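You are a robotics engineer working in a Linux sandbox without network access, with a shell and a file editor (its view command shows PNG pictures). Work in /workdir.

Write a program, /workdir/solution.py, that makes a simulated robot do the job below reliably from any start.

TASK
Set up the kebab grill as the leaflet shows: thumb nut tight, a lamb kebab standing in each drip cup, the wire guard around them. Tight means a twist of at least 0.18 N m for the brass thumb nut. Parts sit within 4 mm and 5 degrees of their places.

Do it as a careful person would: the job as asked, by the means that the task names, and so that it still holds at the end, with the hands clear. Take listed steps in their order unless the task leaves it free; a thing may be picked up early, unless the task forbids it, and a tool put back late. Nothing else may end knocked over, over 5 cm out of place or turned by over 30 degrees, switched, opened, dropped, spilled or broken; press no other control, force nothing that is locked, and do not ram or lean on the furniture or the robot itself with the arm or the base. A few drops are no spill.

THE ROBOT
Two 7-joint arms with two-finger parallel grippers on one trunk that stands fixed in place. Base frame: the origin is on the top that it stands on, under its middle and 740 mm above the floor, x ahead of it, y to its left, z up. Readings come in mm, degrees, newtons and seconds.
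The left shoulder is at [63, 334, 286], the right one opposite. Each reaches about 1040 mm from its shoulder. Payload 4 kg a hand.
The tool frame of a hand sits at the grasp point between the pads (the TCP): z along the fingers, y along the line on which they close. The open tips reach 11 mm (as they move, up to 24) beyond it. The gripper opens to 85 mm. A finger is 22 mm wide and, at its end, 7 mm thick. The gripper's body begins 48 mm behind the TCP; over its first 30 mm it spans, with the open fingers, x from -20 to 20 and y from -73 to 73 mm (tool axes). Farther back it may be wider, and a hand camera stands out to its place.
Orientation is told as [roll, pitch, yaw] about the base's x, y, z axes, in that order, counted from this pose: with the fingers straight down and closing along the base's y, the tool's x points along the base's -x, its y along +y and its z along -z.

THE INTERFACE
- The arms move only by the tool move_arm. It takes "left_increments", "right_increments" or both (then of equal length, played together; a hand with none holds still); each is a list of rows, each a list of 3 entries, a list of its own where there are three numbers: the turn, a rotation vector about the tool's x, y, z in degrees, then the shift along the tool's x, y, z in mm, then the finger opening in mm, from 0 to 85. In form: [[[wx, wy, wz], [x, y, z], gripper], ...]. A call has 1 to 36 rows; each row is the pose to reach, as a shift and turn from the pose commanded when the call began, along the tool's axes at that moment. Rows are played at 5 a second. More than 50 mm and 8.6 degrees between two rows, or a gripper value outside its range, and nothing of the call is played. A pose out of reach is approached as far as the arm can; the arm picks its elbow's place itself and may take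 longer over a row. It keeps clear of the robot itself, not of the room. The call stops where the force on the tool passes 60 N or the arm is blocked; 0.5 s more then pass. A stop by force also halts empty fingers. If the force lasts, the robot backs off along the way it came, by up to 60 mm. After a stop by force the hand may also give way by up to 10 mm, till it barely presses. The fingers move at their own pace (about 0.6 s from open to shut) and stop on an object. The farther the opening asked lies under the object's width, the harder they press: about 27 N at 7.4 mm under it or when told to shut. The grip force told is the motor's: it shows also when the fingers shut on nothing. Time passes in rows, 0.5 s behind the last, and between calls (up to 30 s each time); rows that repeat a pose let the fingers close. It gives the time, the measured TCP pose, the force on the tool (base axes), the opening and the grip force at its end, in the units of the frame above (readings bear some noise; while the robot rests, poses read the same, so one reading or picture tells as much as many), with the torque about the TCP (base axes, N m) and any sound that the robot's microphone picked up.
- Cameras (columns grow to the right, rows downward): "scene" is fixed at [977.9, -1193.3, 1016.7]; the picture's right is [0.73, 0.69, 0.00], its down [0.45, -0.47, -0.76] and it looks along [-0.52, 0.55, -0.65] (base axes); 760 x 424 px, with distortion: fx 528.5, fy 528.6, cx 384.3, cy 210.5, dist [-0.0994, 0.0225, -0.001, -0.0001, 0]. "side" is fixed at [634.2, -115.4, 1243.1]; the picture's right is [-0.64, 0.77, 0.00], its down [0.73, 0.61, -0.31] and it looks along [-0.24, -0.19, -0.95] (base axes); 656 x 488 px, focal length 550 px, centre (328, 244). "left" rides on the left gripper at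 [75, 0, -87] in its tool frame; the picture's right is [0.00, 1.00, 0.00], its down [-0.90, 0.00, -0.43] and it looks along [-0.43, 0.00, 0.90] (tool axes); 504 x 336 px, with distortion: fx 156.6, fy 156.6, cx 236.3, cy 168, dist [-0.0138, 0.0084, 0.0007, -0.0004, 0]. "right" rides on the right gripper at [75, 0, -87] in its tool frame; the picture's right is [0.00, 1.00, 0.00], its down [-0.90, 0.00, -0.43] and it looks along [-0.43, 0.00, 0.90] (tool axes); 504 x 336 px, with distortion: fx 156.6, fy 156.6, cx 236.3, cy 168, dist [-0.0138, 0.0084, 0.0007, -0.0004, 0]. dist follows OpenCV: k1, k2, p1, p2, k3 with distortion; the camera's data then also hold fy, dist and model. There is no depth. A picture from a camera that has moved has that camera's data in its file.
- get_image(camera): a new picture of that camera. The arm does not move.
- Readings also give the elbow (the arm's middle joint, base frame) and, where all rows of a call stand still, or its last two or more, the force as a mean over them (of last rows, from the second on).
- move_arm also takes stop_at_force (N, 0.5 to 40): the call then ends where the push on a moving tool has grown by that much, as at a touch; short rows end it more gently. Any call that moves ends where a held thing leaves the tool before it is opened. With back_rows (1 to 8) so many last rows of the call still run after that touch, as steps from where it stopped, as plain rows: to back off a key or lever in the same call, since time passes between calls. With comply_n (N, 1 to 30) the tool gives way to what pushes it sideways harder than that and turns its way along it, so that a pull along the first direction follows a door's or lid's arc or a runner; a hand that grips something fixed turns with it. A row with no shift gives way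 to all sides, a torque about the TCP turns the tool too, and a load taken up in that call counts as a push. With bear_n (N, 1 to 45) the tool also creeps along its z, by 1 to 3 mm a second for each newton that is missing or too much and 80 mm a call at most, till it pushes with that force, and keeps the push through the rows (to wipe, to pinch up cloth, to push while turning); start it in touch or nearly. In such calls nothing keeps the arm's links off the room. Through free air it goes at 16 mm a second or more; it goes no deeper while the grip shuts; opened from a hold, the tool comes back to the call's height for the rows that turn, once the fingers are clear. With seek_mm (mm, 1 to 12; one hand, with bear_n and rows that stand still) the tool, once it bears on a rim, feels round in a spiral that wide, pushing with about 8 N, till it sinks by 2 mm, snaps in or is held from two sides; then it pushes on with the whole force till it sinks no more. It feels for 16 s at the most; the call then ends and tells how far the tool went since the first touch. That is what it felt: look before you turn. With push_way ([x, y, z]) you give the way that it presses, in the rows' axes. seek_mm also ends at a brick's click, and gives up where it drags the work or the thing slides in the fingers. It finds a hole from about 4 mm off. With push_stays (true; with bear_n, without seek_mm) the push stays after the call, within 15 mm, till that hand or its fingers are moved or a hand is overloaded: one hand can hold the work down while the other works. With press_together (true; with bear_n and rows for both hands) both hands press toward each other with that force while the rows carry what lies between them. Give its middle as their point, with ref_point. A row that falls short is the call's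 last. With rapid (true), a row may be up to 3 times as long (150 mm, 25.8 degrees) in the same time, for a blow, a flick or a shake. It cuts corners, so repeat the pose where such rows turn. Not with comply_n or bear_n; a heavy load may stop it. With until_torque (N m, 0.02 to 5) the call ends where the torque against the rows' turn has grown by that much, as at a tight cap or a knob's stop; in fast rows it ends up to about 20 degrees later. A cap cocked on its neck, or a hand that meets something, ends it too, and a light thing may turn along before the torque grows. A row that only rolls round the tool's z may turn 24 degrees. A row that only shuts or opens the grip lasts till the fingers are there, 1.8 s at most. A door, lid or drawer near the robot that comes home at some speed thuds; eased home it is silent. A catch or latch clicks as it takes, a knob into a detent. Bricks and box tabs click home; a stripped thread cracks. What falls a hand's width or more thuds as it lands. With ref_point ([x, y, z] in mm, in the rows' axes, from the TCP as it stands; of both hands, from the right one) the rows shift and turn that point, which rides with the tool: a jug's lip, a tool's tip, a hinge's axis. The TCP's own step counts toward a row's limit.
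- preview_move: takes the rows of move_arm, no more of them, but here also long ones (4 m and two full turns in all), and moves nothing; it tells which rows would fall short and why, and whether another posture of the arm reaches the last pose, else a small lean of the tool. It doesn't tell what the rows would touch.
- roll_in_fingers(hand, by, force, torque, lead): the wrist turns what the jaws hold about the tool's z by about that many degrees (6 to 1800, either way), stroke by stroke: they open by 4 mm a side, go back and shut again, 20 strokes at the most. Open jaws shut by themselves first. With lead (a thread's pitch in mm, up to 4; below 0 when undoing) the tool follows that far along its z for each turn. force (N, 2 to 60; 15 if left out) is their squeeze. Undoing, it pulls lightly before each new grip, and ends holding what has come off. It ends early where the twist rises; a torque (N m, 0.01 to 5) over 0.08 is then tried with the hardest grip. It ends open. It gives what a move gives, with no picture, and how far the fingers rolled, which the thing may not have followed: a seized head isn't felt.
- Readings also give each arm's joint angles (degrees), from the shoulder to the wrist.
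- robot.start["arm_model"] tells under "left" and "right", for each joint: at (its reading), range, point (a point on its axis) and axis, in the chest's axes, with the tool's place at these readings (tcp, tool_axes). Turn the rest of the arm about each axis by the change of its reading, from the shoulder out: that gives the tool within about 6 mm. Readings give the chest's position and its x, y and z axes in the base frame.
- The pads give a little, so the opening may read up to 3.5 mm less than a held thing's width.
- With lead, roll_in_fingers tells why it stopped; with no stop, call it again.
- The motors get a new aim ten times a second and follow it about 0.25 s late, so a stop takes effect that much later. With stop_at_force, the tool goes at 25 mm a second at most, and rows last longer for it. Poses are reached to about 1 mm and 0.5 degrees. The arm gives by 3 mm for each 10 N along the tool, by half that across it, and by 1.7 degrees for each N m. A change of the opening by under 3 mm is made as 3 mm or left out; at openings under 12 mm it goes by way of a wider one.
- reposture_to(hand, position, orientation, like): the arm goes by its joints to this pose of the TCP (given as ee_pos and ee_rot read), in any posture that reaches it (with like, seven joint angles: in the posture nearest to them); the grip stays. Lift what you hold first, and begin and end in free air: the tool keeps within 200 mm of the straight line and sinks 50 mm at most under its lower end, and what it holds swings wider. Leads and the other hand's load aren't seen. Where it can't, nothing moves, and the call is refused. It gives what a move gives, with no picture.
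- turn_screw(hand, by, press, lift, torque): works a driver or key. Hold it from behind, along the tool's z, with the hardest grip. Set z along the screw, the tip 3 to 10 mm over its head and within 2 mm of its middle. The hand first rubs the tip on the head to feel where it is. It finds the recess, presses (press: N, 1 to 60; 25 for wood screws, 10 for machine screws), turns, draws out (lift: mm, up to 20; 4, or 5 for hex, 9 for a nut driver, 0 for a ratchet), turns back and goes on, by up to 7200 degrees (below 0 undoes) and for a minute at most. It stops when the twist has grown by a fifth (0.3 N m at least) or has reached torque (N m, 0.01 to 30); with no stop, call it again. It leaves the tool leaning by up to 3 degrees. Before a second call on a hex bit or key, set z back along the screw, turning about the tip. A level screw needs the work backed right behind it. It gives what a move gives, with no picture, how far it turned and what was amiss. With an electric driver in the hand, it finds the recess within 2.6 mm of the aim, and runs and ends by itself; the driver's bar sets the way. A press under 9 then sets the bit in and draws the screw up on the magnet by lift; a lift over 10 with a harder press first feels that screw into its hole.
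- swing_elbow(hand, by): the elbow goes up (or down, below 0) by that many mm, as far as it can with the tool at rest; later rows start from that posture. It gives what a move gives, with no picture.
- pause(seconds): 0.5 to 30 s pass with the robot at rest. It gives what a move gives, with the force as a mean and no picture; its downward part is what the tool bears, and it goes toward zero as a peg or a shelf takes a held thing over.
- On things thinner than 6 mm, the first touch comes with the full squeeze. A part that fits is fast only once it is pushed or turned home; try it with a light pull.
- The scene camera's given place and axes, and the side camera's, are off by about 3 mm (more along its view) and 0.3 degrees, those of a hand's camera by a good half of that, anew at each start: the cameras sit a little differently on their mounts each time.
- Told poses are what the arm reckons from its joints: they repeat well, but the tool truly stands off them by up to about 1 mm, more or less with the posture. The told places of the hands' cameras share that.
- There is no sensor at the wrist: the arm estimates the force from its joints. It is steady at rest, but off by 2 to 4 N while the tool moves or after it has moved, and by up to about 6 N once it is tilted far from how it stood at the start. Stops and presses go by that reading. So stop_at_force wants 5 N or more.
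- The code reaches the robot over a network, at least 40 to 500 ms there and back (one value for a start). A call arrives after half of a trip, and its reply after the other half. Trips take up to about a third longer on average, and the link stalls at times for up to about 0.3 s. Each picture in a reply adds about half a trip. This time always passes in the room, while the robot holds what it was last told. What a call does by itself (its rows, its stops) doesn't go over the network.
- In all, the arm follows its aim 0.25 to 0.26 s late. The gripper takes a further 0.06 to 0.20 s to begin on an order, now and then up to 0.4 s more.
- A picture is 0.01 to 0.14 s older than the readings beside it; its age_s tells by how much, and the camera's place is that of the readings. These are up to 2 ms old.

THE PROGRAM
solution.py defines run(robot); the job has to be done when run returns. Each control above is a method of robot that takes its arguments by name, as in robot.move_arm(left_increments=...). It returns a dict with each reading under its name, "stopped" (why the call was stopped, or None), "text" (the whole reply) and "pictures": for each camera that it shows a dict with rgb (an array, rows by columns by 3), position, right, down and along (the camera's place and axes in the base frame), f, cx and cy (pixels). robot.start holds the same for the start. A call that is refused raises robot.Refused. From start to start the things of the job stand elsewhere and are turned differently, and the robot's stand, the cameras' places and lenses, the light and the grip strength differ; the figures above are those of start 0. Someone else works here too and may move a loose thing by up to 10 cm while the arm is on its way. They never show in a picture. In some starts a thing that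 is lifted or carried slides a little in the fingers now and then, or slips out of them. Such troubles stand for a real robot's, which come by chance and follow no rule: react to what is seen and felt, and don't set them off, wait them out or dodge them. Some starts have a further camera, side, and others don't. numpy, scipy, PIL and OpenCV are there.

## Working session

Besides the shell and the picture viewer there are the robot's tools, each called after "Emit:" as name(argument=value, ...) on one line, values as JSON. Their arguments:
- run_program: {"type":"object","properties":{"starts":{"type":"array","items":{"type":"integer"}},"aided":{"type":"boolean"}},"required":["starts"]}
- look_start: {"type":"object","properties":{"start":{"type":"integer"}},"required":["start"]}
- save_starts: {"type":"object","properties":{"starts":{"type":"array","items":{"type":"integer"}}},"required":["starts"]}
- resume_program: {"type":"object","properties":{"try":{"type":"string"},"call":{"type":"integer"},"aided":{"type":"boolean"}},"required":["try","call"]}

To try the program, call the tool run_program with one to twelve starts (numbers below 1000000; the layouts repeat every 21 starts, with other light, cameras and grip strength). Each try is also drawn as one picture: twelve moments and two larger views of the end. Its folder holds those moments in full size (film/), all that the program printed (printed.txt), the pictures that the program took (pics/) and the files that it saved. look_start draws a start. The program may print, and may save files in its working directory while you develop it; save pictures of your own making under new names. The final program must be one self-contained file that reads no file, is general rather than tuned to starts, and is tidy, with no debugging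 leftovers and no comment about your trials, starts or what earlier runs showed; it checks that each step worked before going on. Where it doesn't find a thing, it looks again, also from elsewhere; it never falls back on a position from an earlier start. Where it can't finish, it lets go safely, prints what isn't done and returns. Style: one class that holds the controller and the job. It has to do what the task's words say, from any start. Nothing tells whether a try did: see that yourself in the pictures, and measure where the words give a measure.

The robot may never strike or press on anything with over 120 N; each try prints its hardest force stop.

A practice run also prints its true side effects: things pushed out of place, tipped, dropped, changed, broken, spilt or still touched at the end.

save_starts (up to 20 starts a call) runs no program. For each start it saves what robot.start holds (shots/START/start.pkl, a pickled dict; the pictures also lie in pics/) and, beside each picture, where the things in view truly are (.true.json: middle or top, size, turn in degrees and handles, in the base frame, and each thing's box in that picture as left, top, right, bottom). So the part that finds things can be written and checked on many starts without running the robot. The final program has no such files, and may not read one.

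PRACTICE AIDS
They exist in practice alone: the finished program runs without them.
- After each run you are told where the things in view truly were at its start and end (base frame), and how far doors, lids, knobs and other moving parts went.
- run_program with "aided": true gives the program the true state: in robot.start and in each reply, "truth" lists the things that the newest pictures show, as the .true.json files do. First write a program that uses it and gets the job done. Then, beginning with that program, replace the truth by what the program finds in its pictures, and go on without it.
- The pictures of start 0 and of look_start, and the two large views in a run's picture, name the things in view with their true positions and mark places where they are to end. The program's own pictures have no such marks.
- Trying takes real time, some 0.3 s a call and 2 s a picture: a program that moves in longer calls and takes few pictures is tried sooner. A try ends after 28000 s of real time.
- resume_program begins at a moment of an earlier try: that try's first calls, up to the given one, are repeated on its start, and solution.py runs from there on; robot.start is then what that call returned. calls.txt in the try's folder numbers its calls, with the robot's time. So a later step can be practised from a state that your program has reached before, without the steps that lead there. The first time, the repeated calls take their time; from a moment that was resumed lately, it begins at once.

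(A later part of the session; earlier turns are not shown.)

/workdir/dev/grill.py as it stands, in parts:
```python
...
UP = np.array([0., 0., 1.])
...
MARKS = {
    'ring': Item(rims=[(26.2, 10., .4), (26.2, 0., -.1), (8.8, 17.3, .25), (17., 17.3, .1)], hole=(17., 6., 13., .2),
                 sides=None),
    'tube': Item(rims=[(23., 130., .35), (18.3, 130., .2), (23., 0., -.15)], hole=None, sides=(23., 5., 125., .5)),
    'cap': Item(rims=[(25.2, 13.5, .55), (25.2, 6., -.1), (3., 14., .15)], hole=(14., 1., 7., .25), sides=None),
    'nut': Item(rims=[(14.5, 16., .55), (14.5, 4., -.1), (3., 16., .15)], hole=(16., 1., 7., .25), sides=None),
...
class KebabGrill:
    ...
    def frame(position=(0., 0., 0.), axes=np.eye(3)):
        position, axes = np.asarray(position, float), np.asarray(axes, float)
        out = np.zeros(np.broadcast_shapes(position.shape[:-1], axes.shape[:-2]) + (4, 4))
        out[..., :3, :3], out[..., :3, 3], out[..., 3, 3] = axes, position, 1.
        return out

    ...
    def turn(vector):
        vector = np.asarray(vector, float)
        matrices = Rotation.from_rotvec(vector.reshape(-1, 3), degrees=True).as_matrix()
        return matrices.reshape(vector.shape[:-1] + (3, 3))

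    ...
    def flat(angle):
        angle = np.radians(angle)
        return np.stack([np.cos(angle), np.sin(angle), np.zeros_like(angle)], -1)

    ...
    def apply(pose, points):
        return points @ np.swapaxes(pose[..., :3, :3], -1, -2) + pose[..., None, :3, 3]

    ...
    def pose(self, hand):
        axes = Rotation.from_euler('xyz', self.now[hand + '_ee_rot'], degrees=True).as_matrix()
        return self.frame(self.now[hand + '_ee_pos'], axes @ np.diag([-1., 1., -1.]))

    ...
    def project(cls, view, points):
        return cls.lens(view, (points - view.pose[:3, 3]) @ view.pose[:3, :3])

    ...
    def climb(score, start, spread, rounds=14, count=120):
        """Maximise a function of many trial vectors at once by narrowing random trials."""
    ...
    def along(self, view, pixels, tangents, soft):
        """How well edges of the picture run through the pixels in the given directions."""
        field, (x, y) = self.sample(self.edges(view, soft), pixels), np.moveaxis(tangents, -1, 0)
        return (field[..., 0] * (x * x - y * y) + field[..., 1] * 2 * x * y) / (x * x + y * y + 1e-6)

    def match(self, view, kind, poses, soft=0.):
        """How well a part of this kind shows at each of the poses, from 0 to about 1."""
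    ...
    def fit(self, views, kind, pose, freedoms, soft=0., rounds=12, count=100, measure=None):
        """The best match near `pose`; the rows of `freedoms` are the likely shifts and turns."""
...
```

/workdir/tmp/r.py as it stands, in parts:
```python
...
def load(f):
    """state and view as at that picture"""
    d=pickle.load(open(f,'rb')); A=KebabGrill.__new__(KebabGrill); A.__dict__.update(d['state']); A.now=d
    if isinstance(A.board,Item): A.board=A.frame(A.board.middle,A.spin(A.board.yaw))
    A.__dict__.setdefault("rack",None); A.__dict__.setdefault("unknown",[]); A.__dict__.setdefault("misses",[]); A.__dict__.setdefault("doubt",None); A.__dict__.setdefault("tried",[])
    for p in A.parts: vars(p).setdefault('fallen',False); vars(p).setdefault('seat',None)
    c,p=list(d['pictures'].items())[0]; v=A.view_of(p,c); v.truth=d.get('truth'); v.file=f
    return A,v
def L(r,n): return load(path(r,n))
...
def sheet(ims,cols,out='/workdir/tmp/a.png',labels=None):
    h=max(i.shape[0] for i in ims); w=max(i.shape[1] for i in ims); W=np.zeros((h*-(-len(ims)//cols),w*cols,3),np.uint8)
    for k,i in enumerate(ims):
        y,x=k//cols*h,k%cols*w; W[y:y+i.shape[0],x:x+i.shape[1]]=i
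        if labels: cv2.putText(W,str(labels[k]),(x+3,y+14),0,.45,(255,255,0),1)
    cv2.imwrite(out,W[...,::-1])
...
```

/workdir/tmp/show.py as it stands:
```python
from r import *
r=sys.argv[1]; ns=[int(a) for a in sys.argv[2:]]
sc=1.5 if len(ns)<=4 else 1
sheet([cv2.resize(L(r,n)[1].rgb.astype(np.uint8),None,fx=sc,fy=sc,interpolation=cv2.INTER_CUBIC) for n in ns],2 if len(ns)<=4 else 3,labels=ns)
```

```bash
cd /workdir && for r in runs/035_start13 runs/035_start19; do echo $r; grep "choose\|-- \|!!" $r/log.txt | cut -c1-190 | tail -n +5 | awk '{k=$2 $3 $4; print}' | head -75; done
```

```text
runs/035_start13
[526|47] == choose cup[ 525.8 -486.2    7.9]/28 seat 4 right score 13.0 lean 13>30 
[566|48] == choose cup[ 476.6 -728.5    9.8]/3 seat 5 right score 13.9 lean 19>22 
[583|48] !! follow raised RuntimeError('the right hand was stopped on its way (let go)')
[586|49] -- unload 53 cup[ 470.1 -614.    83. ]/0
[597|56] -- search [ 470.1 -614.   100. ] 57 fallen [] missing ['cup']
[597|56] == choose cup[ 326.2 -780.5   -0.1]/2 seat 5 right score 13.9 lean 20>22 
[637|57] == choose cup[ 394.  -550.7    9.6]/3 seat 3 right score 13.8 lean 36>38 
[663|58] !! follow raised RuntimeError('the right hand was stopped on its way (let go)')
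[666|58] -- unload 63 cup[ 393.8 -552.8  117. ]/0
[701|72] -- search [ 393.9 -552.8  134. ] 70 fallen ['cup[ 393.  -553.1   11.4]/1'] missing ['cup']
[701|72] == choose cup[ 393.  -553.1   11.4]/1 seat 3 right score 13.8 lean 39>38 
[746|74] == choose cup[ 230.6 -629.1    1.1]/4 seat 6 right score 13.8 lean 26>22 
[781|75] == choose cup[ 443.4 -625.7    8.7]/2 seat 1 right score 13.8 lean 20>22 
[813|76] == choose cup[ 508.6 -556.7   11. ]/1 seat 0 right score 12.4 lean 14>15 
[884|89] -- search [ 374.3 -599.2    0. ] 93 fallen [] missing ['cup']
[907|103] -- search [373.8   1.1   0. ] 98 fallen [] missing ['cup']
[934|114] -- search [ 375.8 -300.4    0. ] 102 fallen [] missing ['cup']
[980|128] -- search [ 374.4 -899.4    0. ] 109 fallen [] missing ['cup']
[1036|139] -- search [374.4 300.6   0. ] 120 fallen [] missing ['cup']
[1078|149] !! no way left [ 202.8 -244.7  153.9] [ 267.6 -305.3  167.1]
[1088|152] -- search [  74.4 -599.4    0. ] 127 fallen [] missing ['cup']
[1107|161] -- search [73.4  0.9  0. ] 131 fallen ['cup[-118.5  -22.7   31.2]/138'] missing []
[1107|177] !! choose raised RuntimeError('no hand gets a grip on a cup')
[1107|178] !! no way right [ 77.9  75.9 239. ] [ -62.7 -104.4  230.5]
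[1155|179] !! no way left [ -36.1 -104.4  251.1] [ 36.9  45.6 246. ]
[1155|179] !! no way left [ -36.1 -104.4  251.1] [ 32.8  14.6 246. ]
[1213|194] !! no way right [ 40.7  63.3 390. ] [ 29.1  69.5 133.6]
[1257|204] !! no way right [ 196.8 -706.1  410. ] [-133.4  200.    84.9]
[1257|206] !! no way right [ 196.8 -706.1  410. ] [-177.   265.9   97.8]
[1257|208] !! no way right [ 196.8 -706.1  410. ] [-133.4  200.    84.9]
[1257|210] !! no way right [ 196.8 -706.1  410. ] [-144.5  173.2   84.9]
[1257|213] !! no way right [ 196.8 -706.1  410. ] [-133.4  200.    84.9]
[1257|213] !! no way left [438.7 200.9 410. ] [-176.2  164.   111.7]
[1257|213] -- search [-127.6  -29.4   18.6] 144 fallen ['cup[-19.3  12.7  24.2]/93'] missing []
[1257|234] !! choose raised RuntimeError('no hand gets a grip on a cup')
[1324|247] !! no way right [ 196.8 -706.1  410. ] [-131.6  183.6   85.8]
[1324|248] !! no way right [ 196.8 -706.1  410. ] [-164.3  262.5   85.8]
[1324|250] !! no way right [ 196.8 -706.1  410. ] [-195.1  183.6   99.3]
[1324|252] !! no way right [ 196.8 -706.1  410. ] [-164.3  262.5   85.8]
[1324|254] !! no way right [ 196.8 -706.1  410. ] [-169.2  183.6   98.7]
[1324|257] !! no way right [ 196.8 -706.1  410. ] [-195.1  183.6   99.3]
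[1353|260] -- search [-19.1  29.6  23.2] 155 fallen ['cup[-227.7  184.    16.9]/65'] missing []
[1353|270] == choose cup[-227.7  184.    16.9]/65 RELAY cup[106.  -66.7   7.8]/35 left score -0.9 lean 29>55 ODD w13
[1380|271] !! no way left [438.7 200.9 410. ] [-157.9  160.8  102.8]
[1380|272] !! no way left [438.7 200.9 410. ] [-180.7  121.2  102.8]
[1380|273] !! no way left [438.7 200.9 410. ] [-220.3   98.4  102.8]
[1380|273] !! no way left [438.7 200.9 410. ] [-236.4  171.9  104.3]
[1380|273] !! no way left [438.7 200.9 410. ] [-251.4  179.   111.7]
[1380|273] !! take raised RuntimeError('there is no clear way to the cup')
[1380|274] !! no way left [438.7 200.9 410. ] [-238.6  108.6  239. ]
[1380|274] !! no way left [438.7 200.9 410. ] [-178.2  108.6  230.5]
[1380|274] !! no way left [438.7 200.9 410. ] [-202.9  108.6  240.7]
[1380|275] !! no way right [ 196.8 -706.1  410. ] [-338.1   95.2  268.5]
[1380|276] !! no way right [ 196.8 -706.1  410. ] [-333.    82.7  268.5]
[1401|280] !! no way right [-178.2  258.6  230.5] [ 196.8 -706.1  410. ]
[1401|281] !! no way right [-178.2  258.6  230.5] [ 196.8 -706.1  410. ]
[1414|283] !! no way right [-178.2  258.6  230.5] [ 196.8 -706.1  410. ]
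[1422|284] !! no way right [-178.2  258.6  230.5] [ 196.8 -706.1  410. ]
[1432|284] !! no way left [156.7 -83.8 270.1] [-15.3 -96.8 108.9]
[1432|285] !! no way right [-178.2  258.6  230.5] [ 196.8 -706.1  410. ]
[1438|286] !! no way right [-178.2  258.6  230.5] [ 196.8 -706.1  410. ]
[1448|286] !! no way left [139.2 -86.3 255.9] [ 38.1 -97.5 106.2]
[1454|287] !! no way right [-178.2  258.6  230.5] [ 47.2 -75.4 106.2]
[1454|288] !! no way right [-178.2  258.6  230.5] [ 196.8 -706.1  410. ]
[1454|288] !! no way right [-178.2  258.6  230.5] [ 196.8 -706.1  410. ]
[1466|289] !! no way left [  82.2 -101.3  194.1] [  10.9 -103.9   92.3]
[1466|290] !! no way right [-178.2  258.6  230.5] [ 196.8 -706.1  410. ]
[1474|291] !! no way right [-178.2  258.6  230.5] [ 196.8 -706.1  410. ]
[1474|291] !! no way left [438.7 200.9 410. ] [-41.4 -78.5 102.9]
[1474|292] !! no way right [-178.2  258.6  230.5] [ 196.8 -706.1  410. ]
[1474|293] !! no way right [-178.2  258.6  230.5] [ 196.8 -706.1  410. ]
[1487|293] !! no way left [151.9 -97.3 181.1] [  23.5 -116.5  106.2]
[1487|294] !! no way right [-178.2  258.6  230.5] [ 196.8 -706.1  410. ]
[1494|295] !! no way right [-178.2  258.6  230.5] [ 196.8 -706.1  410. ]
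[1508|295] !! follow raised Refused('it found no way there; nothing moved')
runs/035_start19
[500|22] == choose cup[ 310.4 -607.1    8.9]/5 seat 3 right score 12.1 lean 43>38 
[553|23] == choose cup[ 281.4 -540.7    9.1]/1 seat 5 right score 12.7 lean 31>30 
[575|24] !! follow raised RuntimeError('the right hand was stopped on its way (let go)')
[578|24] -- unload 47 cup[ 287.  -496.6   60.4]/3
[625|37] -- search [ 286.1 -496.1   77.3] 55 fallen ['cup[ 348.3 -541.9   39.3]/137'] missing []
[625|48] == choose cup[ 348.3 -541.9   39.3]/137 RELAY cup[ 277.2 -477.4   27.7]/60 right score 3.9 lean 58>52 ODD w30
[661|48] !! take raised RuntimeError('the fingers did not get hold of the cup')
[704|62] -- search [ 340.5 -533.5   26.8] 64 fallen ['cup[ 348.6 -540.6   39.4]/136'] missing []
[704|72] == choose cup[ 348.6 -540.6   39.4]/136 RELAY cup[ 277.2 -477.4   27.7]/60 right score 2.4 lean 65>52 ODD w30
[735|73] !! take raised RuntimeError('the cup slipped out')
[738|73] -- unload 66 cup[ 349.3 -540.8   83.6]/135
[783|87] -- search [ 342.4 -531.1   71.5] 73 fallen ['cup[ 325.  -519.7   38.9]/137'] missing []
[783|97] == choose cup[ 325.  -519.7   38.9]/137 RELAY cup[ 299.8 -770.     8.6]/35 right score -2.3 lean 41>63 ODD w46
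[829|97] -- set_down 75 cup[ 299.9 -770.     9.1]/35
[870|110] -- search [ 290.1 -770.    23. ] 82 fallen ['cup[ 307.9 -770.1    1.2]/3'] missing []
[870|111] == choose cup[ 307.9 -770.1    1.2]/3 seat 5 right score 12.7 lean 33>30 
[918|112] == choose cup[ 147.3 -693.9   -0.8]/3 seat 6 right score 11.8 lean 25>22 
[940|112] !! take raised RuntimeError('the cup slipped out')
[943|112] -- unload 88 cup[ 148.7 -695.1   30.2]/0
[979|126] -- search [ 148.7 -695.1   47.2] 95 fallen ['cup[ 119.3 -698.2    1.4]/1'] missing []
[979|126] == choose cup[ 119.3 -698.2    1.4]/1 seat 6 right score 11.8 lean 21>22 
[1020|128] == choose cup[ 431.9 -698.9   -0.5]/4 seat 1 right score 11.8 lean 24>22 
[1058|129] == choose cup[ 375.7 -500.7    8.3]/2 seat 0 right score 10.7 lean 13>15 
[1091|131] == choose cup[ 429.6 -337.4    0.1]/4 seat 2 left score 11.2 lean 42>46 
[1154|134] == choose cup[ 425.4 -596.8    7.2]/28 seat 4 right score 9.0 lean 28>54 
[1216|136] == choose kebab[298.8 -24.5  10. ]/0 seat 4 left score 15.8 lean 15>15 
[1237|136] !! take raised RuntimeError('the kebab slipped out')
[1240|136] -- unload 117 kebab[298.3 -23.8  54.9]/0
[1282|142] -- search [298.5 -23.8 144.9] 125 fallen ['kebab[291.   13.8  12.4]/90'] missing []
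[1282|142] == choose kebab[291.   13.8  12.4]/90 seat 4 left score 7.7 lean 45>45 ODD w12
[1330|145] lower height 23.0 op 12.3 F [-2.8, -0.6, 1.6] stop stopped in row 11 (left han !! HIGH
[1349|145] lower height 21.3 op 12.3 F [-1.6, 0.2, 0.2] stop stopped in row 6 (left hand) !! HIGH
[1360|146] lower height 22.1 op 12.3 F [-2.8, -0.5, 1.8] stop stopped in row 11 (left han !! HIGH
[1378|147] == choose kebab[208.3 -83.   10. ]/0 seat 3 left score 15.6 lean 15>15 
[1399|147] !! follow raised RuntimeError('the left hand was stopped on its way (let go)')
[1402|147] -- unload 133 kebab[ 202.6 -125.5   95.7]/8
[1480|157] -- search [ 204.2 -113.8  184.9] 144 fallen ['kebab[ 193.1 -265.    57.5]/33'] missing []
[1480|175] == choose kebab[236.4 -24.2  10. ]/0 seat 3 left score 15.7 lean 15>15 
[1545|196] == choose kebab[320.8 -81.   10. ]/0 seat 5 left score 15.0 lean 15>15 
[1581|199] !! no way left [316.4 -86.2 259. ] [ 231.4 -311.7  277.4]
[1581|199] !! bring raised RuntimeError('there is no clear way for the kebab')
[1596|199] -- set_down 152 kebab[329.3 -80.   10.3]/4
[1596|199] -- unload 152 kebab[329.3 -80.   10.3]/4
[1615|201] seated 158 kebab[ 182.8 -218.6   58. ]/0 [ 0.  0. -0.] [-15.] !! NOT SEATED
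[1615|201] -- gone kebab[ 182.8 -218.6   58. ]/0 [1. 7.]
[1651|207] -- search [324.1 -82.6 100.1] 163 fallen ['kebab[ 193.1 -265.    57.5]/33', 'kebab[ 230.9 -114.7   12.3]/90'] missing []
[1651|221] == choose kebab[ 230.9 -114.7   12.3]/90 RELAY kebab[ 390.  -610.    23.5]/90 right score 12.1 lean 30>31 ODD w12
[1708|222] -- set_down 165 kebab[ 390.5 -609.7   23. ]/90
[1748|229] -- search [ 390.5 -519.7   22.6] 173 fallen ['kebab[ 193.1 -265.    57.5]/33', 'kebab[ 396.7 -609.5   21.3]/90'] missing []
[1748|229] == choose kebab[ 396.7 -609.5   21.3]/90 seat 3 left score 13.4 lean 53>38 ODD w12
[1796|230] lower height 23.3 op 12.3 F [-2.9, -0.1, 1.1] stop stopped in row 10 (left han !! HIGH
[1815|230] lower height 23.0 op 12.3 F [-0.9, -0.4, 1.7] stop stopped in row 5 (left hand !! HIGH
[1837|248] == choose kebab[358.2 -32.2  10. ]/0 seat 5 left score 15.1 lean 15>15 
[1870|250] !! no way left [366.7 -38.2 259.2] [ 231.6 -312.1  277.8]
[1870|250] !! bring raised RuntimeError('there is no clear way for the kebab')
[1882|250] -- set_down 181 kebab[356.3 -25.3  10.9]/4
[1882|250] -- unload 181 kebab[356.3 -25.3  10.9]/4
[1904|253] -- gone kebab[ 193.1 -265.    57.5]/33 [ 8. -1.]
[1969|260] -- search [360.2 -30.4 100.6] 194 fallen ['kebab[ 187.5 -164.3    3.3]/56'] missing []
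[1969|261] == choose kebab[ 187.5 -164.3    3.3]/56 seat 5 left score 11.1 lean 26>30 ODD w12
[2018|263] == choose kebab[363.5 -33.9  10. ]/0 seat 2 left score 15.4 lean 15>15 
[2059|264] == choose kebab[318.9 -84.   10. ]/0 seat 6 left score 15.2 lean 15>15 
[2105|266] == choose kebab[379.9 -76.4  10. ]/0 seat 1 left score 16.2 lean 15>15 
[2132|266] !! follow raised RuntimeError('the left hand was stopped on its way (let go)')
[2135|266] -- unload 211 kebab[ 288.7 -192.8  102.8]/0
[2163|268] seated 217 kebab[ 182.8 -278.8   58. ]/1 [0. 0. 0.] [3.] !! NOT SEATED
[2163|268] -- gone kebab[ 182.8 -278.8   58. ]/1 [-5.  6.]
[2217|275] -- search [ 288.9 -192.9  192.8] 224 fallen ['kebab[ 135.2 -275.5   13. ]/90'] missing ['kebab']
[2217|275] == choose kebab[ 135.2 -275.5   13. ]/90 seat 1 right score -2.2 lean 45>45 ODD w12
[2284|279] seated 229 kebab[ 287.  -195.4   50.5]/1 [-1.1  0.  -7.5] [-11.] !! NOT SEATED
[2284|279] !! bring raised RuntimeError('the kebab does not sit as it should')
[2307|281] seated 235 kebab[ 183.2 -219.5   58. ]/3 [0. 0. 0.] [18.] !! NOT SEATED
[2307|281] -- gone kebab[ 183.2 -219.5   58. ]/3 [ 5. -2.]
[2353|289] -- search [ 287.4 -196.1  140.5] 241 fallen ['kebab[ 501.1 -114.2   12.2]/90'] missing ['kebab']
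[2353|299] == choose kebab[ 501.1 -114.2   12.2]/90 RELAY kebab[ 390.  -610.    23.5]/90 right score 4.5 lean 38>38 ODD w12
```

```bash
cd /workdir && for r in runs/035*; do echo $r; ls $r/*.pkl | awk 'NR%30==1' | while read f; do echo -n "$(basename $f | cut -c1-3)@$(stat -c %y $f | cut -c12-16) "; done; echo; done; nproc; uptime; cat runs/035_start5/calls.txt | awk '{print $2,$3,$4}' | head -5; cut -d' ' -f2- runs/035_start5/calls.txt | grep -o "move_arm\|get_image\|swing_elbow\|roll_in\|reposture" | sort | uniq -c; ls runs/035_start5/pics | wc -l
```

```text
runs/035_start13
001@03:44 031@03:48 061@04:00 091@04:06 121@04:11 151@04:17 181@04:31 211@04:36 241@04:41 
runs/035_start19
001@03:44 031@03:48 061@04:01 091@04:07 121@04:15 151@04:27 181@04:38 211@04:45 241@04:50 271@04:57 301@05:02 331@05:09 361@05:15 391@05:22 421@05:28 
runs/035_start5
001@03:44 031@03:49 061@04:04 091@04:11 121@04:16 151@04:22 181@04:29 211@04:44 
2
 05:39:36 up 11:33,  0 users,  load average: 0.11, 0.12, 0.15
0.9 s move_arm
2.2 s move_arm
6.8 s move_arm
10.2 s move_arm
14.5 s move_arm
    235 get_image
    849 move_arm
      4 roll_in
     33 swing_elbow
478
```

```bash
cd /workdir && for r in runs/032* runs/031* runs/030*; do echo $r $(ls $r/*.pkl | sed -n '1p;$p' | while read f; do echo -n "$(basename $f | cut -c1-3)@$(stat -c %y $f | cut -c12-16) "; done) $(tail -1 $r/log.txt | cut -c1-14); done 2>/dev/null; grep "choose\|-- \|!!" runs/035_start19/log.txt | grep -v "no way" | cut -c1-200 | tail -n +78 | head -50
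```

```text
runs/032_start0 001@00:52 101@01:17 [916|41] END r
runs/032_start11 001@00:52 108@01:26 [1223|42] END
runs/032_start16 001@00:53 029@00:57 [179|20] END r
runs/032_start2 001@00:53 029@00:56 [172|21] END r
runs/032_start3 001@00:52 208@01:38 [1706|90] END
runs/032_start8 001@00:52 193@01:34 [1522|83] END
runs/031_start4 001@00:42 035@00:49 [1009|8] seate
runs/030_start4 001@00:32 039@00:40 [1047|11] seat
[2407|299] -- set_down 243 kebab[ 387.6 -606.4   22.5]/90
[2506|314] -- search [ 387.6 -516.4   22.3] 261 fallen ['kebab[ 390.  -606.2   23.7]/91'] missing ['kebab']
[2506|314] == choose kebab[ 390.  -606.2   23.7]/91 seat 4 left score 12.7 lean 53>38 ODD w12
[2554|316] lower height 22.9 op 12.3 F [-2.7, -0.9, 0.5] stop stopped in row 12 (left han !! HIGH
[2572|317] == choose kebab[260.7 -75.9  10. ]/0 seat 3 left score 16.0 lean 15>15 
[2614|319] == choose kebab[ 199.6 -146.7   10. ]/0 seat 1 right score 15.7 lean 15>15 
[2626|319] !! examine raised RuntimeError('the kebab is not where it was seen')
[2701|329] -- search [ 195.4 -149.2  100. ] 282 fallen ['kebab[  82.  -212.2   13.2]/90'] missing ['kebab']
[2701|341] == choose kebab[  82.  -212.2   13.2]/90 RELAY kebab[ -30.6 -233.6   13.5]/90 left score -8.1 lean 4>0 ODD w27
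[2756|343] -- set_down 284 kebab[ -30.2 -234.7   13.8]/90
[2833|356] -- search [  33.1 -170.7   14.5] 297 fallen ['kebab[ -32.6 -236.4   11.7]/90', 'kebab[ 134.2 -169.2   19.3]/92'] missing []
[2833|356] == choose kebab[ -32.6 -236.4   11.7]/90 seat 1 left score 7.9 lean 45>45 ODD w12
[2858|358] !! take raised RuntimeError('the fingers did not get hold of the kebab')
[2921|367] -- search [  29.2 -172.6   11.7] 307 fallen ['kebab[ 134.2 -169.2   19.3]/92', 'kebab[ -33.9 -235.2   11.7]/90'] missing []
[2921|368] == choose kebab[ -33.9 -235.2   11.7]/90 seat 1 left score -3.7 lean 30>60 ODD w12
[2961|370] lower height 26.4 op 12.3 F [-3.8, -2.3, 0.5] stop stopped in row 7 (left hand !! HIGH
[2974|390] !! choose raised RuntimeError('no hand gets a grip on a kebab')
[3027|393] seated 317 kebab[ 182.1 -218.5   58. ]/2 [0. 0. 0.] [3.] !! NOT SEATED
[3027|393] -- gone kebab[ 182.1 -218.5   58. ]/2 [-23.  -6.  -5.]
[3051|394] seated 320 kebab[ 288.6 -196.8   58. ]/2 [0. 0. 0.] [6.] !! NOT SEATED
[3051|395] -- gone kebab[ 288.6 -196.8   58. ]/2 [0. 2.]
[3117|406] -- search [ 121.3 -258.2   15.8] 329 fallen ['kebab[ 318.4 -160.3   12.5]/90', 'kebab[ 135.7 -169.8   12.6]/90'] missing ['kebab']
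[3117|407] == choose kebab[ 318.4 -160.3   12.5]/90 seat 3 left score 4.9 lean 37>53 ODD w12
[3174|425] !! choose raised RuntimeError('no hand gets a grip on a kebab')
[3223|427] seated 339 cup[ 289.8 -196.7   48. ]/0 [ 1.8 -1.1  0. ] [19.] !! NOT SEATED
[3223|427] -- gone cup[ 289.8 -196.7   48. ]/0 [19. 13.]
[3331|454] -- search [ 121.9 -258.8   12.2] 353 fallen ['kebab[ 135.4 -170.1   12.6]/90', 'cup[ 274.4 -198.6   53.2]/4'] missing ['kebab']
[3331|455] == choose cup[ 274.4 -198.6   53.2]/4 seat 1 left score 9.8 lean 23>22 
[3378|475] !! choose raised RuntimeError('no hand gets a grip on a kebab')
[3520|488] -- search [ 121.7 -259.1   12.4] 372 fallen ['kebab[ 134.6 -170.7   15.4]/91'] missing ['kebab']
[3520|509] !! choose raised RuntimeError('no hand gets a grip on a kebab')
[3663|523] -- search [ 121.2 -259.7   13.3] 387 fallen ['kebab[ 134.8 -170.    14.6]/91'] missing ['kebab']
[3663|544] !! choose raised RuntimeError('no hand gets a grip on a kebab')
[3800|558] -- search [ 121.4 -259.    13.1] 402 fallen ['kebab[ 134.5 -170.7   13.5]/91'] missing ['kebab']
[3800|578] !! choose raised RuntimeError('no hand gets a grip on a kebab')
[3941|590] -- search [ 121.3 -259.7   12.5] 417 fallen ['kebab[ 135.5 -170.    12.4]/90'] missing ['kebab']
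[3941|609] !! choose raised RuntimeError('no hand gets a grip on a kebab')
[4072|623] -- search [ 121.7 -259.    12.2] 432 fallen ['kebab[ 134.7 -170.4   15.2]/91'] missing ['kebab']
[4072|639] !! choose raised RuntimeError('no hand gets a grip on a kebab')
[4186|654] -- search [ 121.4 -259.4   13.2] 447 fallen ['kebab[ 134.1 -170.5   14.3]/91', 'kebab[ 180.8 -222.1   10.2]/28'] missing []
[4186|690] !! choose raised RuntimeError('no hand gets a grip on a kebab')
```

```bash
cd /workdir/tmp && sed -n '/choose guard/,$p' ../runs/035_start5/log.txt | head -32 | cut -c1-200; python show.py 035_start5 172 175 176 182 183 184
```

```text
[1728|119] == choose guard[253.3 489.8   0.3]/1 seat None left score 7.9 lean 1>0 
[1737|119] examine [173] guard[252.5 490.1   0. ]/0 moved [-0.8  0.4 -0.3] [77.]
[1739|119] examine [173, 174] guard[251.9 490.2   0. ]/0 moved [-0.6  0.   0. ] [76. 59.]
[1747|119] take ok op 4.8 F [-0.4, 0.8, -2.0] stop 
[1753|119] hold 175 foot moved [ 2.1  4.8 -1.3] turned [-2.  1. -0.] 37
[1753|120] track 175 [237.6 -11.2   0. ] -19.7 went 34.2 !! MOVED
[1753|120] !! bring raised RuntimeError('the grill was moved')
[1768|120] -- set_down 175 guard[255.5 488.2   2.6]/2
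[1768|120] -- unload 175 guard[255.5 488.2   2.6]/2
[1778|121] track 176 [245.4   0.1   0. ] -0.7 went 32.8 !! MOVED
[1778|122] -- search [253.4 488.7  76.6] 179 fallen [] missing []
[1778|122] == choose guard[250.9 491.1   0.6]/0 seat None left score 7.9 lean 0>0 
[1783|122] examine [180] guard[250.2 490.3   0. ]/0 moved [-0.7 -0.8 -0.6] [77.]
[1785|122] examine [180, 181] guard[249.3 490.4   0. ]/0 moved [-0.9  0.1  0. ] [75. 58.]
[1795|122] take ok op 5.1 F [-0.5, 1.4, -1.7] stop 
[1803|123] hold 182 foot moved [ 1.  -5.2  1.5] turned [1.4 0.6 0. ] 15
[1803|124] track 182 [244.9   0.1   0. ] -0.2 went 0.9 
[1816|124] lower height 37.3 op 4.5 F [0.2, 0.1, 1.1] stop stopped in row 20 (left hand): !! HIGH
[1822|124] seek ['the left tool went since the first touch: [-6.0, -3.6, -6.7]'] op 4.5 F [1.4, 0.5, 0.8] stop stopped in row 3 (left hand): it sank and bears again, or is held from two sides; the com
[1824|124] lower height 30.7 op 4.5 F [-0.6, -1.6, 2.4] stop stopped in row 6 (left hand) !! HIGH
[1826|124] hold 183 foot moved [ 3.  16.5  4.9] turned [-5.7  1.4  0.1] 32
[1826|125] track 183 [244.5   0.5   0. ] 0.8 went 1.6 
[1832|125] lower height 39.6 op 5.1 F [-1.7, -1.7, 0.7] stop stopped in row 2 (left hand) !! HIGH
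[1842|125] seek ['the left tool went since the first touch: [-4.0, 1.5, -11.3]'] op 5.1 F [-1.2, -1.2, 1.6] stop stopped in row 3 (left hand): it sank and bears again, or is held from two sides; the c
[1844|125] lower height 23.9 op 5.1 F [-1.0, 0.5, 1.7] stop stopped in row 7 (left hand): !! HIGH
[1845|125] hold 184 foot moved [-0.7  4.5  2.5] turned [-1.6  0.2  0. ] 36
[1845|126] track 184 [244.2   1.2   0. ] -0.8 went 2.4 
[1852|126] lower height 35.9 op 5.6 F [0.5, -0.7, 0.2] stop stopped in row 2 (left hand): !! HIGH
[1864|126] seek ['the left tool went since the first touch: [-3.7, -2.0, -7.5]'] op 5.6 F [-0.3, -0.7, 1.2] stop stopped in row 3 (left hand): it sank and bears again, or is held from two sides; the c
[1866|126] lower height 27.7 op 5.1 F [0.2, -0.3, 0.7] stop stopped in row 5 (left hand): !! HIGH
[1867|126] !! bring raised RuntimeError('the guard does not go into its place')
[1882|127] -- set_down 184 guard[263.6 484.2  -1.5]/6
```

View /workdir/tmp/a.png

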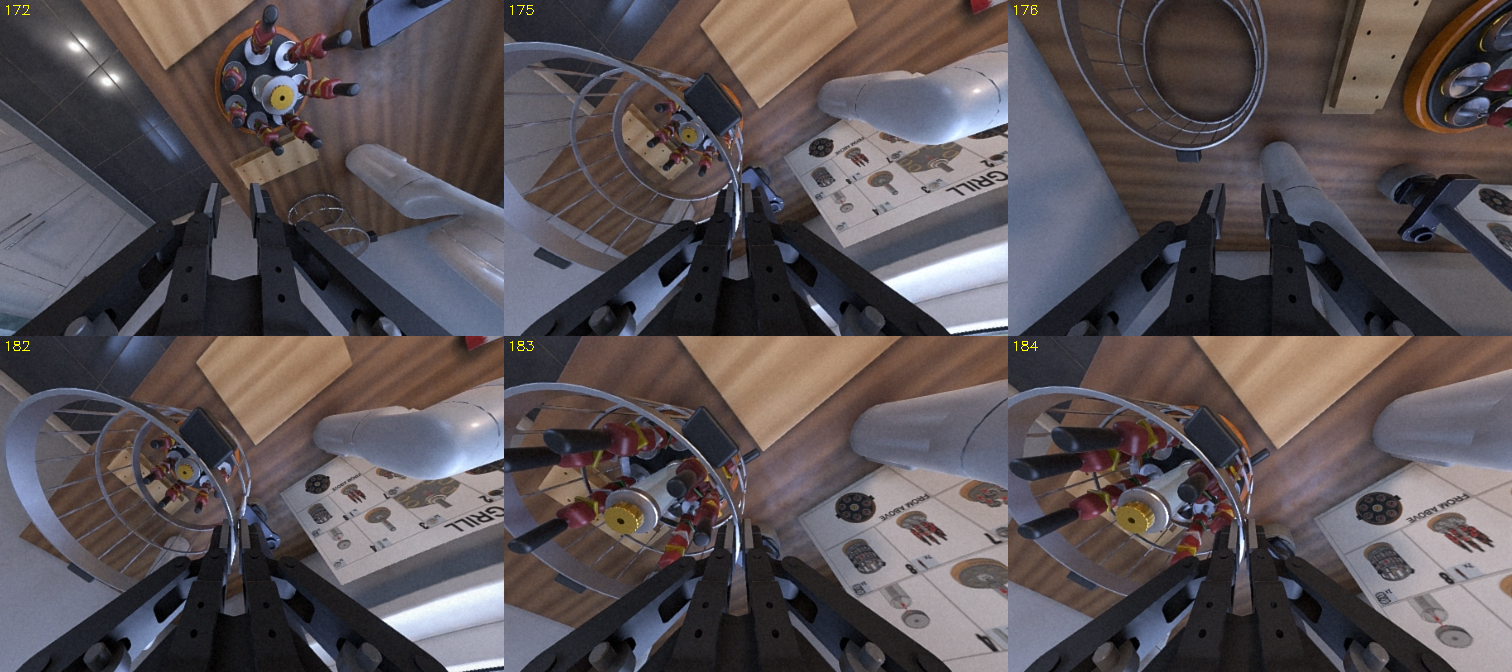

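```bash
cd /workdir/tmp && cat > n6.py <<'E'
from r import *
fs=[f for f in sorted(glob.glob('/workdir/runs/03[0-5]*/*insert*.pkl')) if 'guard' in f]
print(len(fs))
ims=[];lab=[]
for f in fs:
    try: A,v=load(f)
    except Exception as e: print(f,e); continue
    g=A.load[v.camera]
    if g is None: continue
    def poses(t): return v.tool@A.frame(t[:,:3],A.turn(t[:,3:]))@g.hold
    t=np.zeros(6); t0=time.time()
    for soft,spread,count in ((2.5,[3,1,3,7,6,3],300),(1.,[2,1,2,2,2,2],150),(0.,[1,1,1,.6,.6,.6],100)):
        t,s=A.climb(lambda t:A.match(v,'guard',poses(t),soft)-.003*((t/[3,1.5,3,7,6,3])**2).sum(1),t,spread,10,count)
    P=poses(t[None])[0]
    print(f[14:],t,'%.2f'%A.match(v,'guard',P[None],.7)[0],'foot',P[:3,3]-(v.tool@g.hold)[:3,3],'%.1fs'%(time.time()-t0), v.gap)
    im=v.rgb.astype(np.uint8).copy()
    for r,z,w in MARKS['guard'].rims:
        for p in A.project(v,A.apply(P,r*A.flat(np.arange(0,360,6.))+z*UP)): cv2.circle(im,tuple(np.round(p).astype(int).tolist()),1,(0,255,0),-1)
    ims.append(im[:,:330]); lab.append(f[18:32])
sheet(ims[:15],5,labels=lab)
E
python n6.py
```

```text
15
030_start4/038_insert_guard.pkl [-0.  -1.4 -4.2  1.6  1.1  0.4] 0.44 foot [-2.3  5.7  1.6] 0.2s 4.7
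032_start11/107_insert_guard.pkl [ 0.5  1.1  0.6 -1.9  0.5 -0.6] 0.33 foot [-3.4 -5.4 -3.8] 0.2s 3.6
035_start5/175_insert_guard.pkl [-1.8 -0.9 -4.2 -1.9  0.9  0.8] 0.37 foot [-1.3 -4.6  1.1] 0.2s 5.1
035_start5/182_insert_guard.pkl [-0.7 -1.9 -1.3 -9.7  1.1 -0.8] 0.51 foot [-15.4 -20.9 -12.8] 0.2s 6.1
035_start5/183_insert_guard.pkl [ 1.6  0.4 -4.4 -5.6  1.5 -1.6] 0.33 foot [ -8.2 -14.6  -4.8] 0.2s 5.1
035_start5/184_insert_guard.pkl [-1.5  0.   0.1 -1.6  0.3  0. ] 0.36 foot [-3.5 -2.9 -2.6] 0.2s 5.1
035_start5/191_insert_guard.pkl [ 0.9 -0.3 -4.9 -1.7  0.3 -0.9] 0.37 foot [-2.5 -3.6  2.1] 0.2s 4.8
035_start5/192_insert_guard.pkl [-1.7 -0.1 -1.1 -2.3  1.5  0.7] 0.31 foot [-1.4 -7.  -2.5] 0.3s 5.6
035_start5/193_insert_guard.pkl [-0.7 -0.9  0.2 -4.3  3.2  0.3] 0.40 foot [ -0.5 -13.7  -6.8] 0.3s 6.7
035_start5/200_insert_guard.pkl [ 1.1 -0.2 -3.6 -1.   0.7 -0.9] 0.37 foot [-0.5 -3.   1.9] 0.3s 5.1
035_start5/207_insert_guard.pkl [ 1.4 -1.1 -4.8 -1.6  0.1 -1.4] 0.36 foot [-3.2 -1.4  2. ] 0.3s 5.1
035_start5/214_insert_guard.pkl [ 1.  -1.3 -4.1 -1.6  0.7 -1.8] 0.36 foot [-3.1 -1.   1.3] 0.3s 5.1
035_start5/221_insert_guard.pkl [ 0.4 -0.3 -3.1 -1.5  0.7 -1.1] 0.39 foot [-3.7 -0.7  0.7] 0.3s 5.1
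035_start5/228_insert_guard.pkl [-3.2  0.7 -4.2 -1.9  0.9  0.9] 0.40 foot [-6.   0.2  1. ] 0.3s 5.1
035_start5/235_insert_guard.pkl [-0.9  0.2 -4.5 -2.2  0.4 -0.7] 0.39 foot [-5.6  3.   0.7] 0.3s 5.1
```

View /workdir/tmp/a.png

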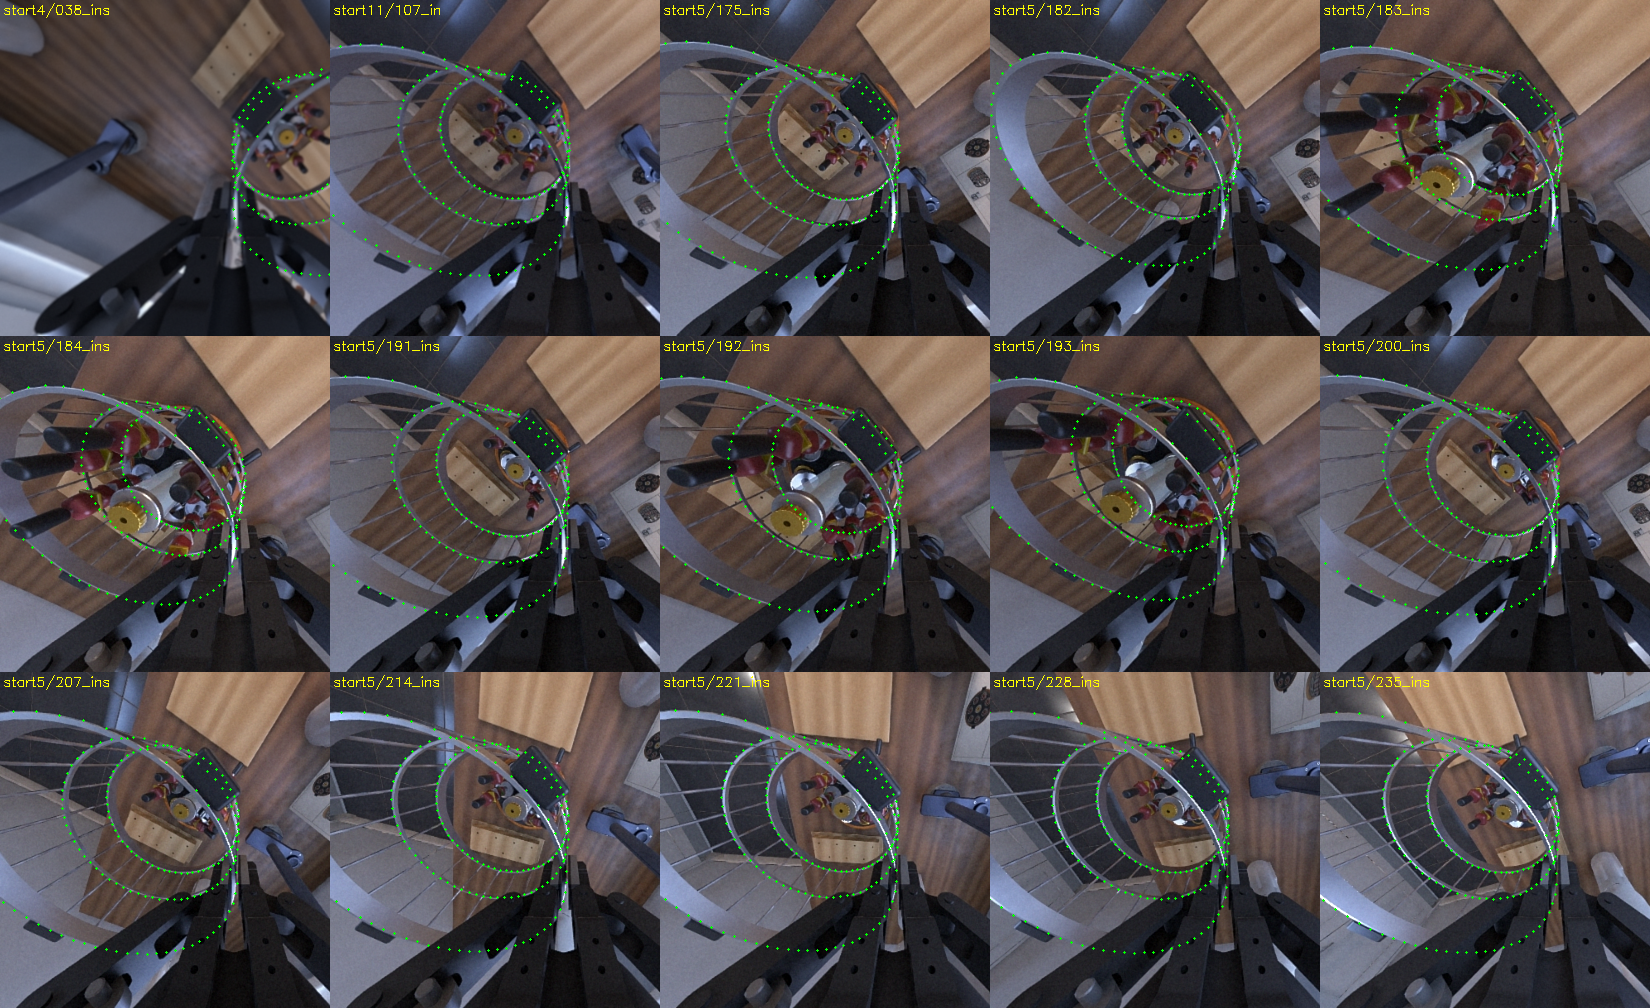

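```bash
cd /workdir/tmp && cat > n7.py <<'E'
from r import *
fs=[f for f in sorted(glob.glob('/workdir/runs/03[0-5]*/*take*guard.pkl'))]
print(len(fs))
R=np.arange(92,104,.5); Z=np.arange(-6,160,1.)
tot=np.zeros((len(Z),len(R))); n=0
for f in fs:
    A,v=load(f)
    g=[p for p in A.parts if p.kind=='guard'][0]
    P=A.fit([v],'guard',A.frame(g.pose[:3,3]*[1,1,0]),np.eye(6)[:2]*2,.5)[0]
    for i,z in enumerate(Z):
        for j,r in enumerate(R):
            px=A.project(v,A.apply(P,r*A.flat(np.arange(0,360,3.))+z*UP))
            tot[i,j]+=A.along(v,px,np.roll(px,1,0)-np.roll(px,-1,0),0.).mean()
    n+=1
tot/=n
for i,z in enumerate(Z):
    if tot[i].max()>.2: print(z,'r',R[tot[i].argmax()],'%.2f'%tot[i].max())
A,v=load(fs[0]);A2,v2=load(fs[3]);A3,v3=L('035_start5',182)
sheet([cv2.resize(x.rgb.astype(np.uint8),None,fx=1.6,fy=1.6,interpolation=cv2.INTER_CUBIC) for x in (v,v2,v3)]+[cv2.resize(np.repeat((tot[::-1]*400).clip(0,255).astype(np.uint8)[...,None],3,2),None,fx=12,fy=3,interpolation=0)],2)
E
python n7.py
```

```text
24
-6.0 r 101.5 0.57
-5.0 r 101.5 0.58
-4.0 r 101.0 0.58
-3.0 r 101.0 0.58
-2.0 r 101.0 0.59
-1.0 r 100.5 0.59
0.0 r 100.5 0.60
1.0 r 100.0 0.61
2.0 r 100.0 0.62
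3.0 r 99.5 0.63
4.0 r 99.5 0.64
5.0 r 99.0 0.66
6.0 r 99.0 0.68
7.0 r 98.5 0.70
8.0 r 98.0 0.71
9.0 r 98.0 0.73
10.0 r 97.5 0.74
11.0 r 97.0 0.75
12.0 r 97.0 0.75
13.0 r 96.5 0.75
14.0 r 96.0 0.74
15.0 r 96.0 0.72
16.0 r 95.5 0.70
17.0 r 95.0 0.68
18.0 r 95.0 0.66
19.0 r 94.5 0.64
20.0 r 94.5 0.62
21.0 r 94.5 0.61
22.0 r 94.0 0.61
23.0 r 94.0 0.61
24.0 r 93.5 0.61
25.0 r 93.5 0.61
26.0 r 93.0 0.61
27.0 r 92.5 0.61
28.0 r 92.5 0.61
29.0 r 92.0 0.60
30.0 r 92.0 0.59
31.0 r 92.0 0.56
32.0 r 92.0 0.53
33.0 r 92.0 0.49
34.0 r 92.0 0.45
35.0 r 92.0 0.41
36.0 r 95.5 0.38
37.0 r 95.5 0.38
38.0 r 95.0 0.38
39.0 r 95.0 0.38
40.0 r 94.5 0.38
41.0 r 94.5 0.38
42.0 r 94.0 0.38
43.0 r 93.5 0.38
44.0 r 93.5 0.38
45.0 r 93.0 0.38
46.0 r 93.0 0.38
47.0 r 92.5 0.37
48.0 r 92.5 0.37
49.0 r 92.0 0.37
50.0 r 92.0 0.37
51.0 r 92.0 0.36
52.0 r 103.5 0.35
53.0 r 103.5 0.38
54.0 r 103.5 0.41
55.0 r 103.5 0.42
56.0 r 103.0 0.42
57.0 r 103.0 0.43
58.0 r 102.5 0.43
59.0 r 102.5 0.43
60.0 r 102.0 0.44
61.0 r 101.5 0.44
62.0 r 101.5 0.45
63.0 r 101.0 0.45
64.0 r 101.0 0.46
65.0 r 100.5 0.47
66.0 r 100.0 0.47
67.0 r 100.0 0.48
68.0 r 99.5 0.49
69.0 r 99.0 0.50
70.0 r 99.0 0.52
71.0 r 98.5 0.55
72.0 r 98.5 0.58
73.0 r 98.0 0.61
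74.0 r 97.5 0.62
75.0 r 97.5 0.62
76.0 r 97.0 0.61
77.0 r 96.5 0.58
78.0 r 96.0 0.55
79.0 r 95.5 0.53
80.0 r 95.5 0.52
81.0 r 95.5 0.53
82.0 r 95.0 0.55
83.0 r 94.5 0.56
84.0 r 94.0 0.56
85.0 r 94.0 0.56
86.0 r 93.5 0.55
87.0 r 93.0 0.54
88.0 r 92.5 0.52
89.0 r 92.5 0.50
90.0 r 92.0 0.48
91.0 r 92.0 0.45
92.0 r 92.0 0.42
93.0 r 95.5 0.41
94.0 r 95.5 0.41
95.0 r 95.0 0.42
96.0 r 94.5 0.42
97.0 r 94.5 0.41
98.0 r 94.0 0.41
99.0 r 94.0 0.40
100.0 r 93.5 0.39
101.0 r 93.0 0.38
102.0 r 92.5 0.37
103.0 r 92.5 0.37
104.0 r 92.0 0.37
105.0 r 92.0 0.36
106.0 r 92.0 0.34
107.0 r 92.0 0.31
108.0 r 92.0 0.27
109.0 r 92.0 0.23
117.0 r 103.5 0.21
118.0 r 103.5 0.23
119.0 r 103.0 0.23
120.0 r 103.0 0.24
121.0 r 102.5 0.25
122.0 r 102.0 0.26
123.0 r 101.5 0.26
124.0 r 101.5 0.26
125.0 r 101.0 0.26
126.0 r 100.5 0.26
127.0 r 100.0 0.27
128.0 r 99.5 0.29
129.0 r 99.5 0.32
130.0 r 99.0 0.35
131.0 r 99.0 0.37
132.0 r 103.5 0.40
133.0 r 103.5 0.43
134.0 r 103.5 0.44
135.0 r 103.0 0.45
136.0 r 102.5 0.46
137.0 r 102.0 0.46
138.0 r 101.5 0.47
139.0 r 101.0 0.49
140.0 r 101.0 0.49
141.0 r 100.5 0.50
142.0 r 100.0 0.49
143.0 r 99.5 0.47
144.0 r 103.0 0.47
145.0 r 98.5 0.51
146.0 r 98.5 0.56
147.0 r 98.0 0.64
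148.0 r 97.5 0.68
149.0 r 97.0 0.66
150.0 r 96.5 0.60
151.0 r 96.0 0.52
152.0 r 96.0 0.50
153.0 r 95.5 0.51
154.0 r 95.0 0.51
155.0 r 94.5 0.49
156.0 r 94.0 0.46
157.0 r 93.5 0.43
158.0 r 93.0 0.42
159.0 r 92.5 0.40
```

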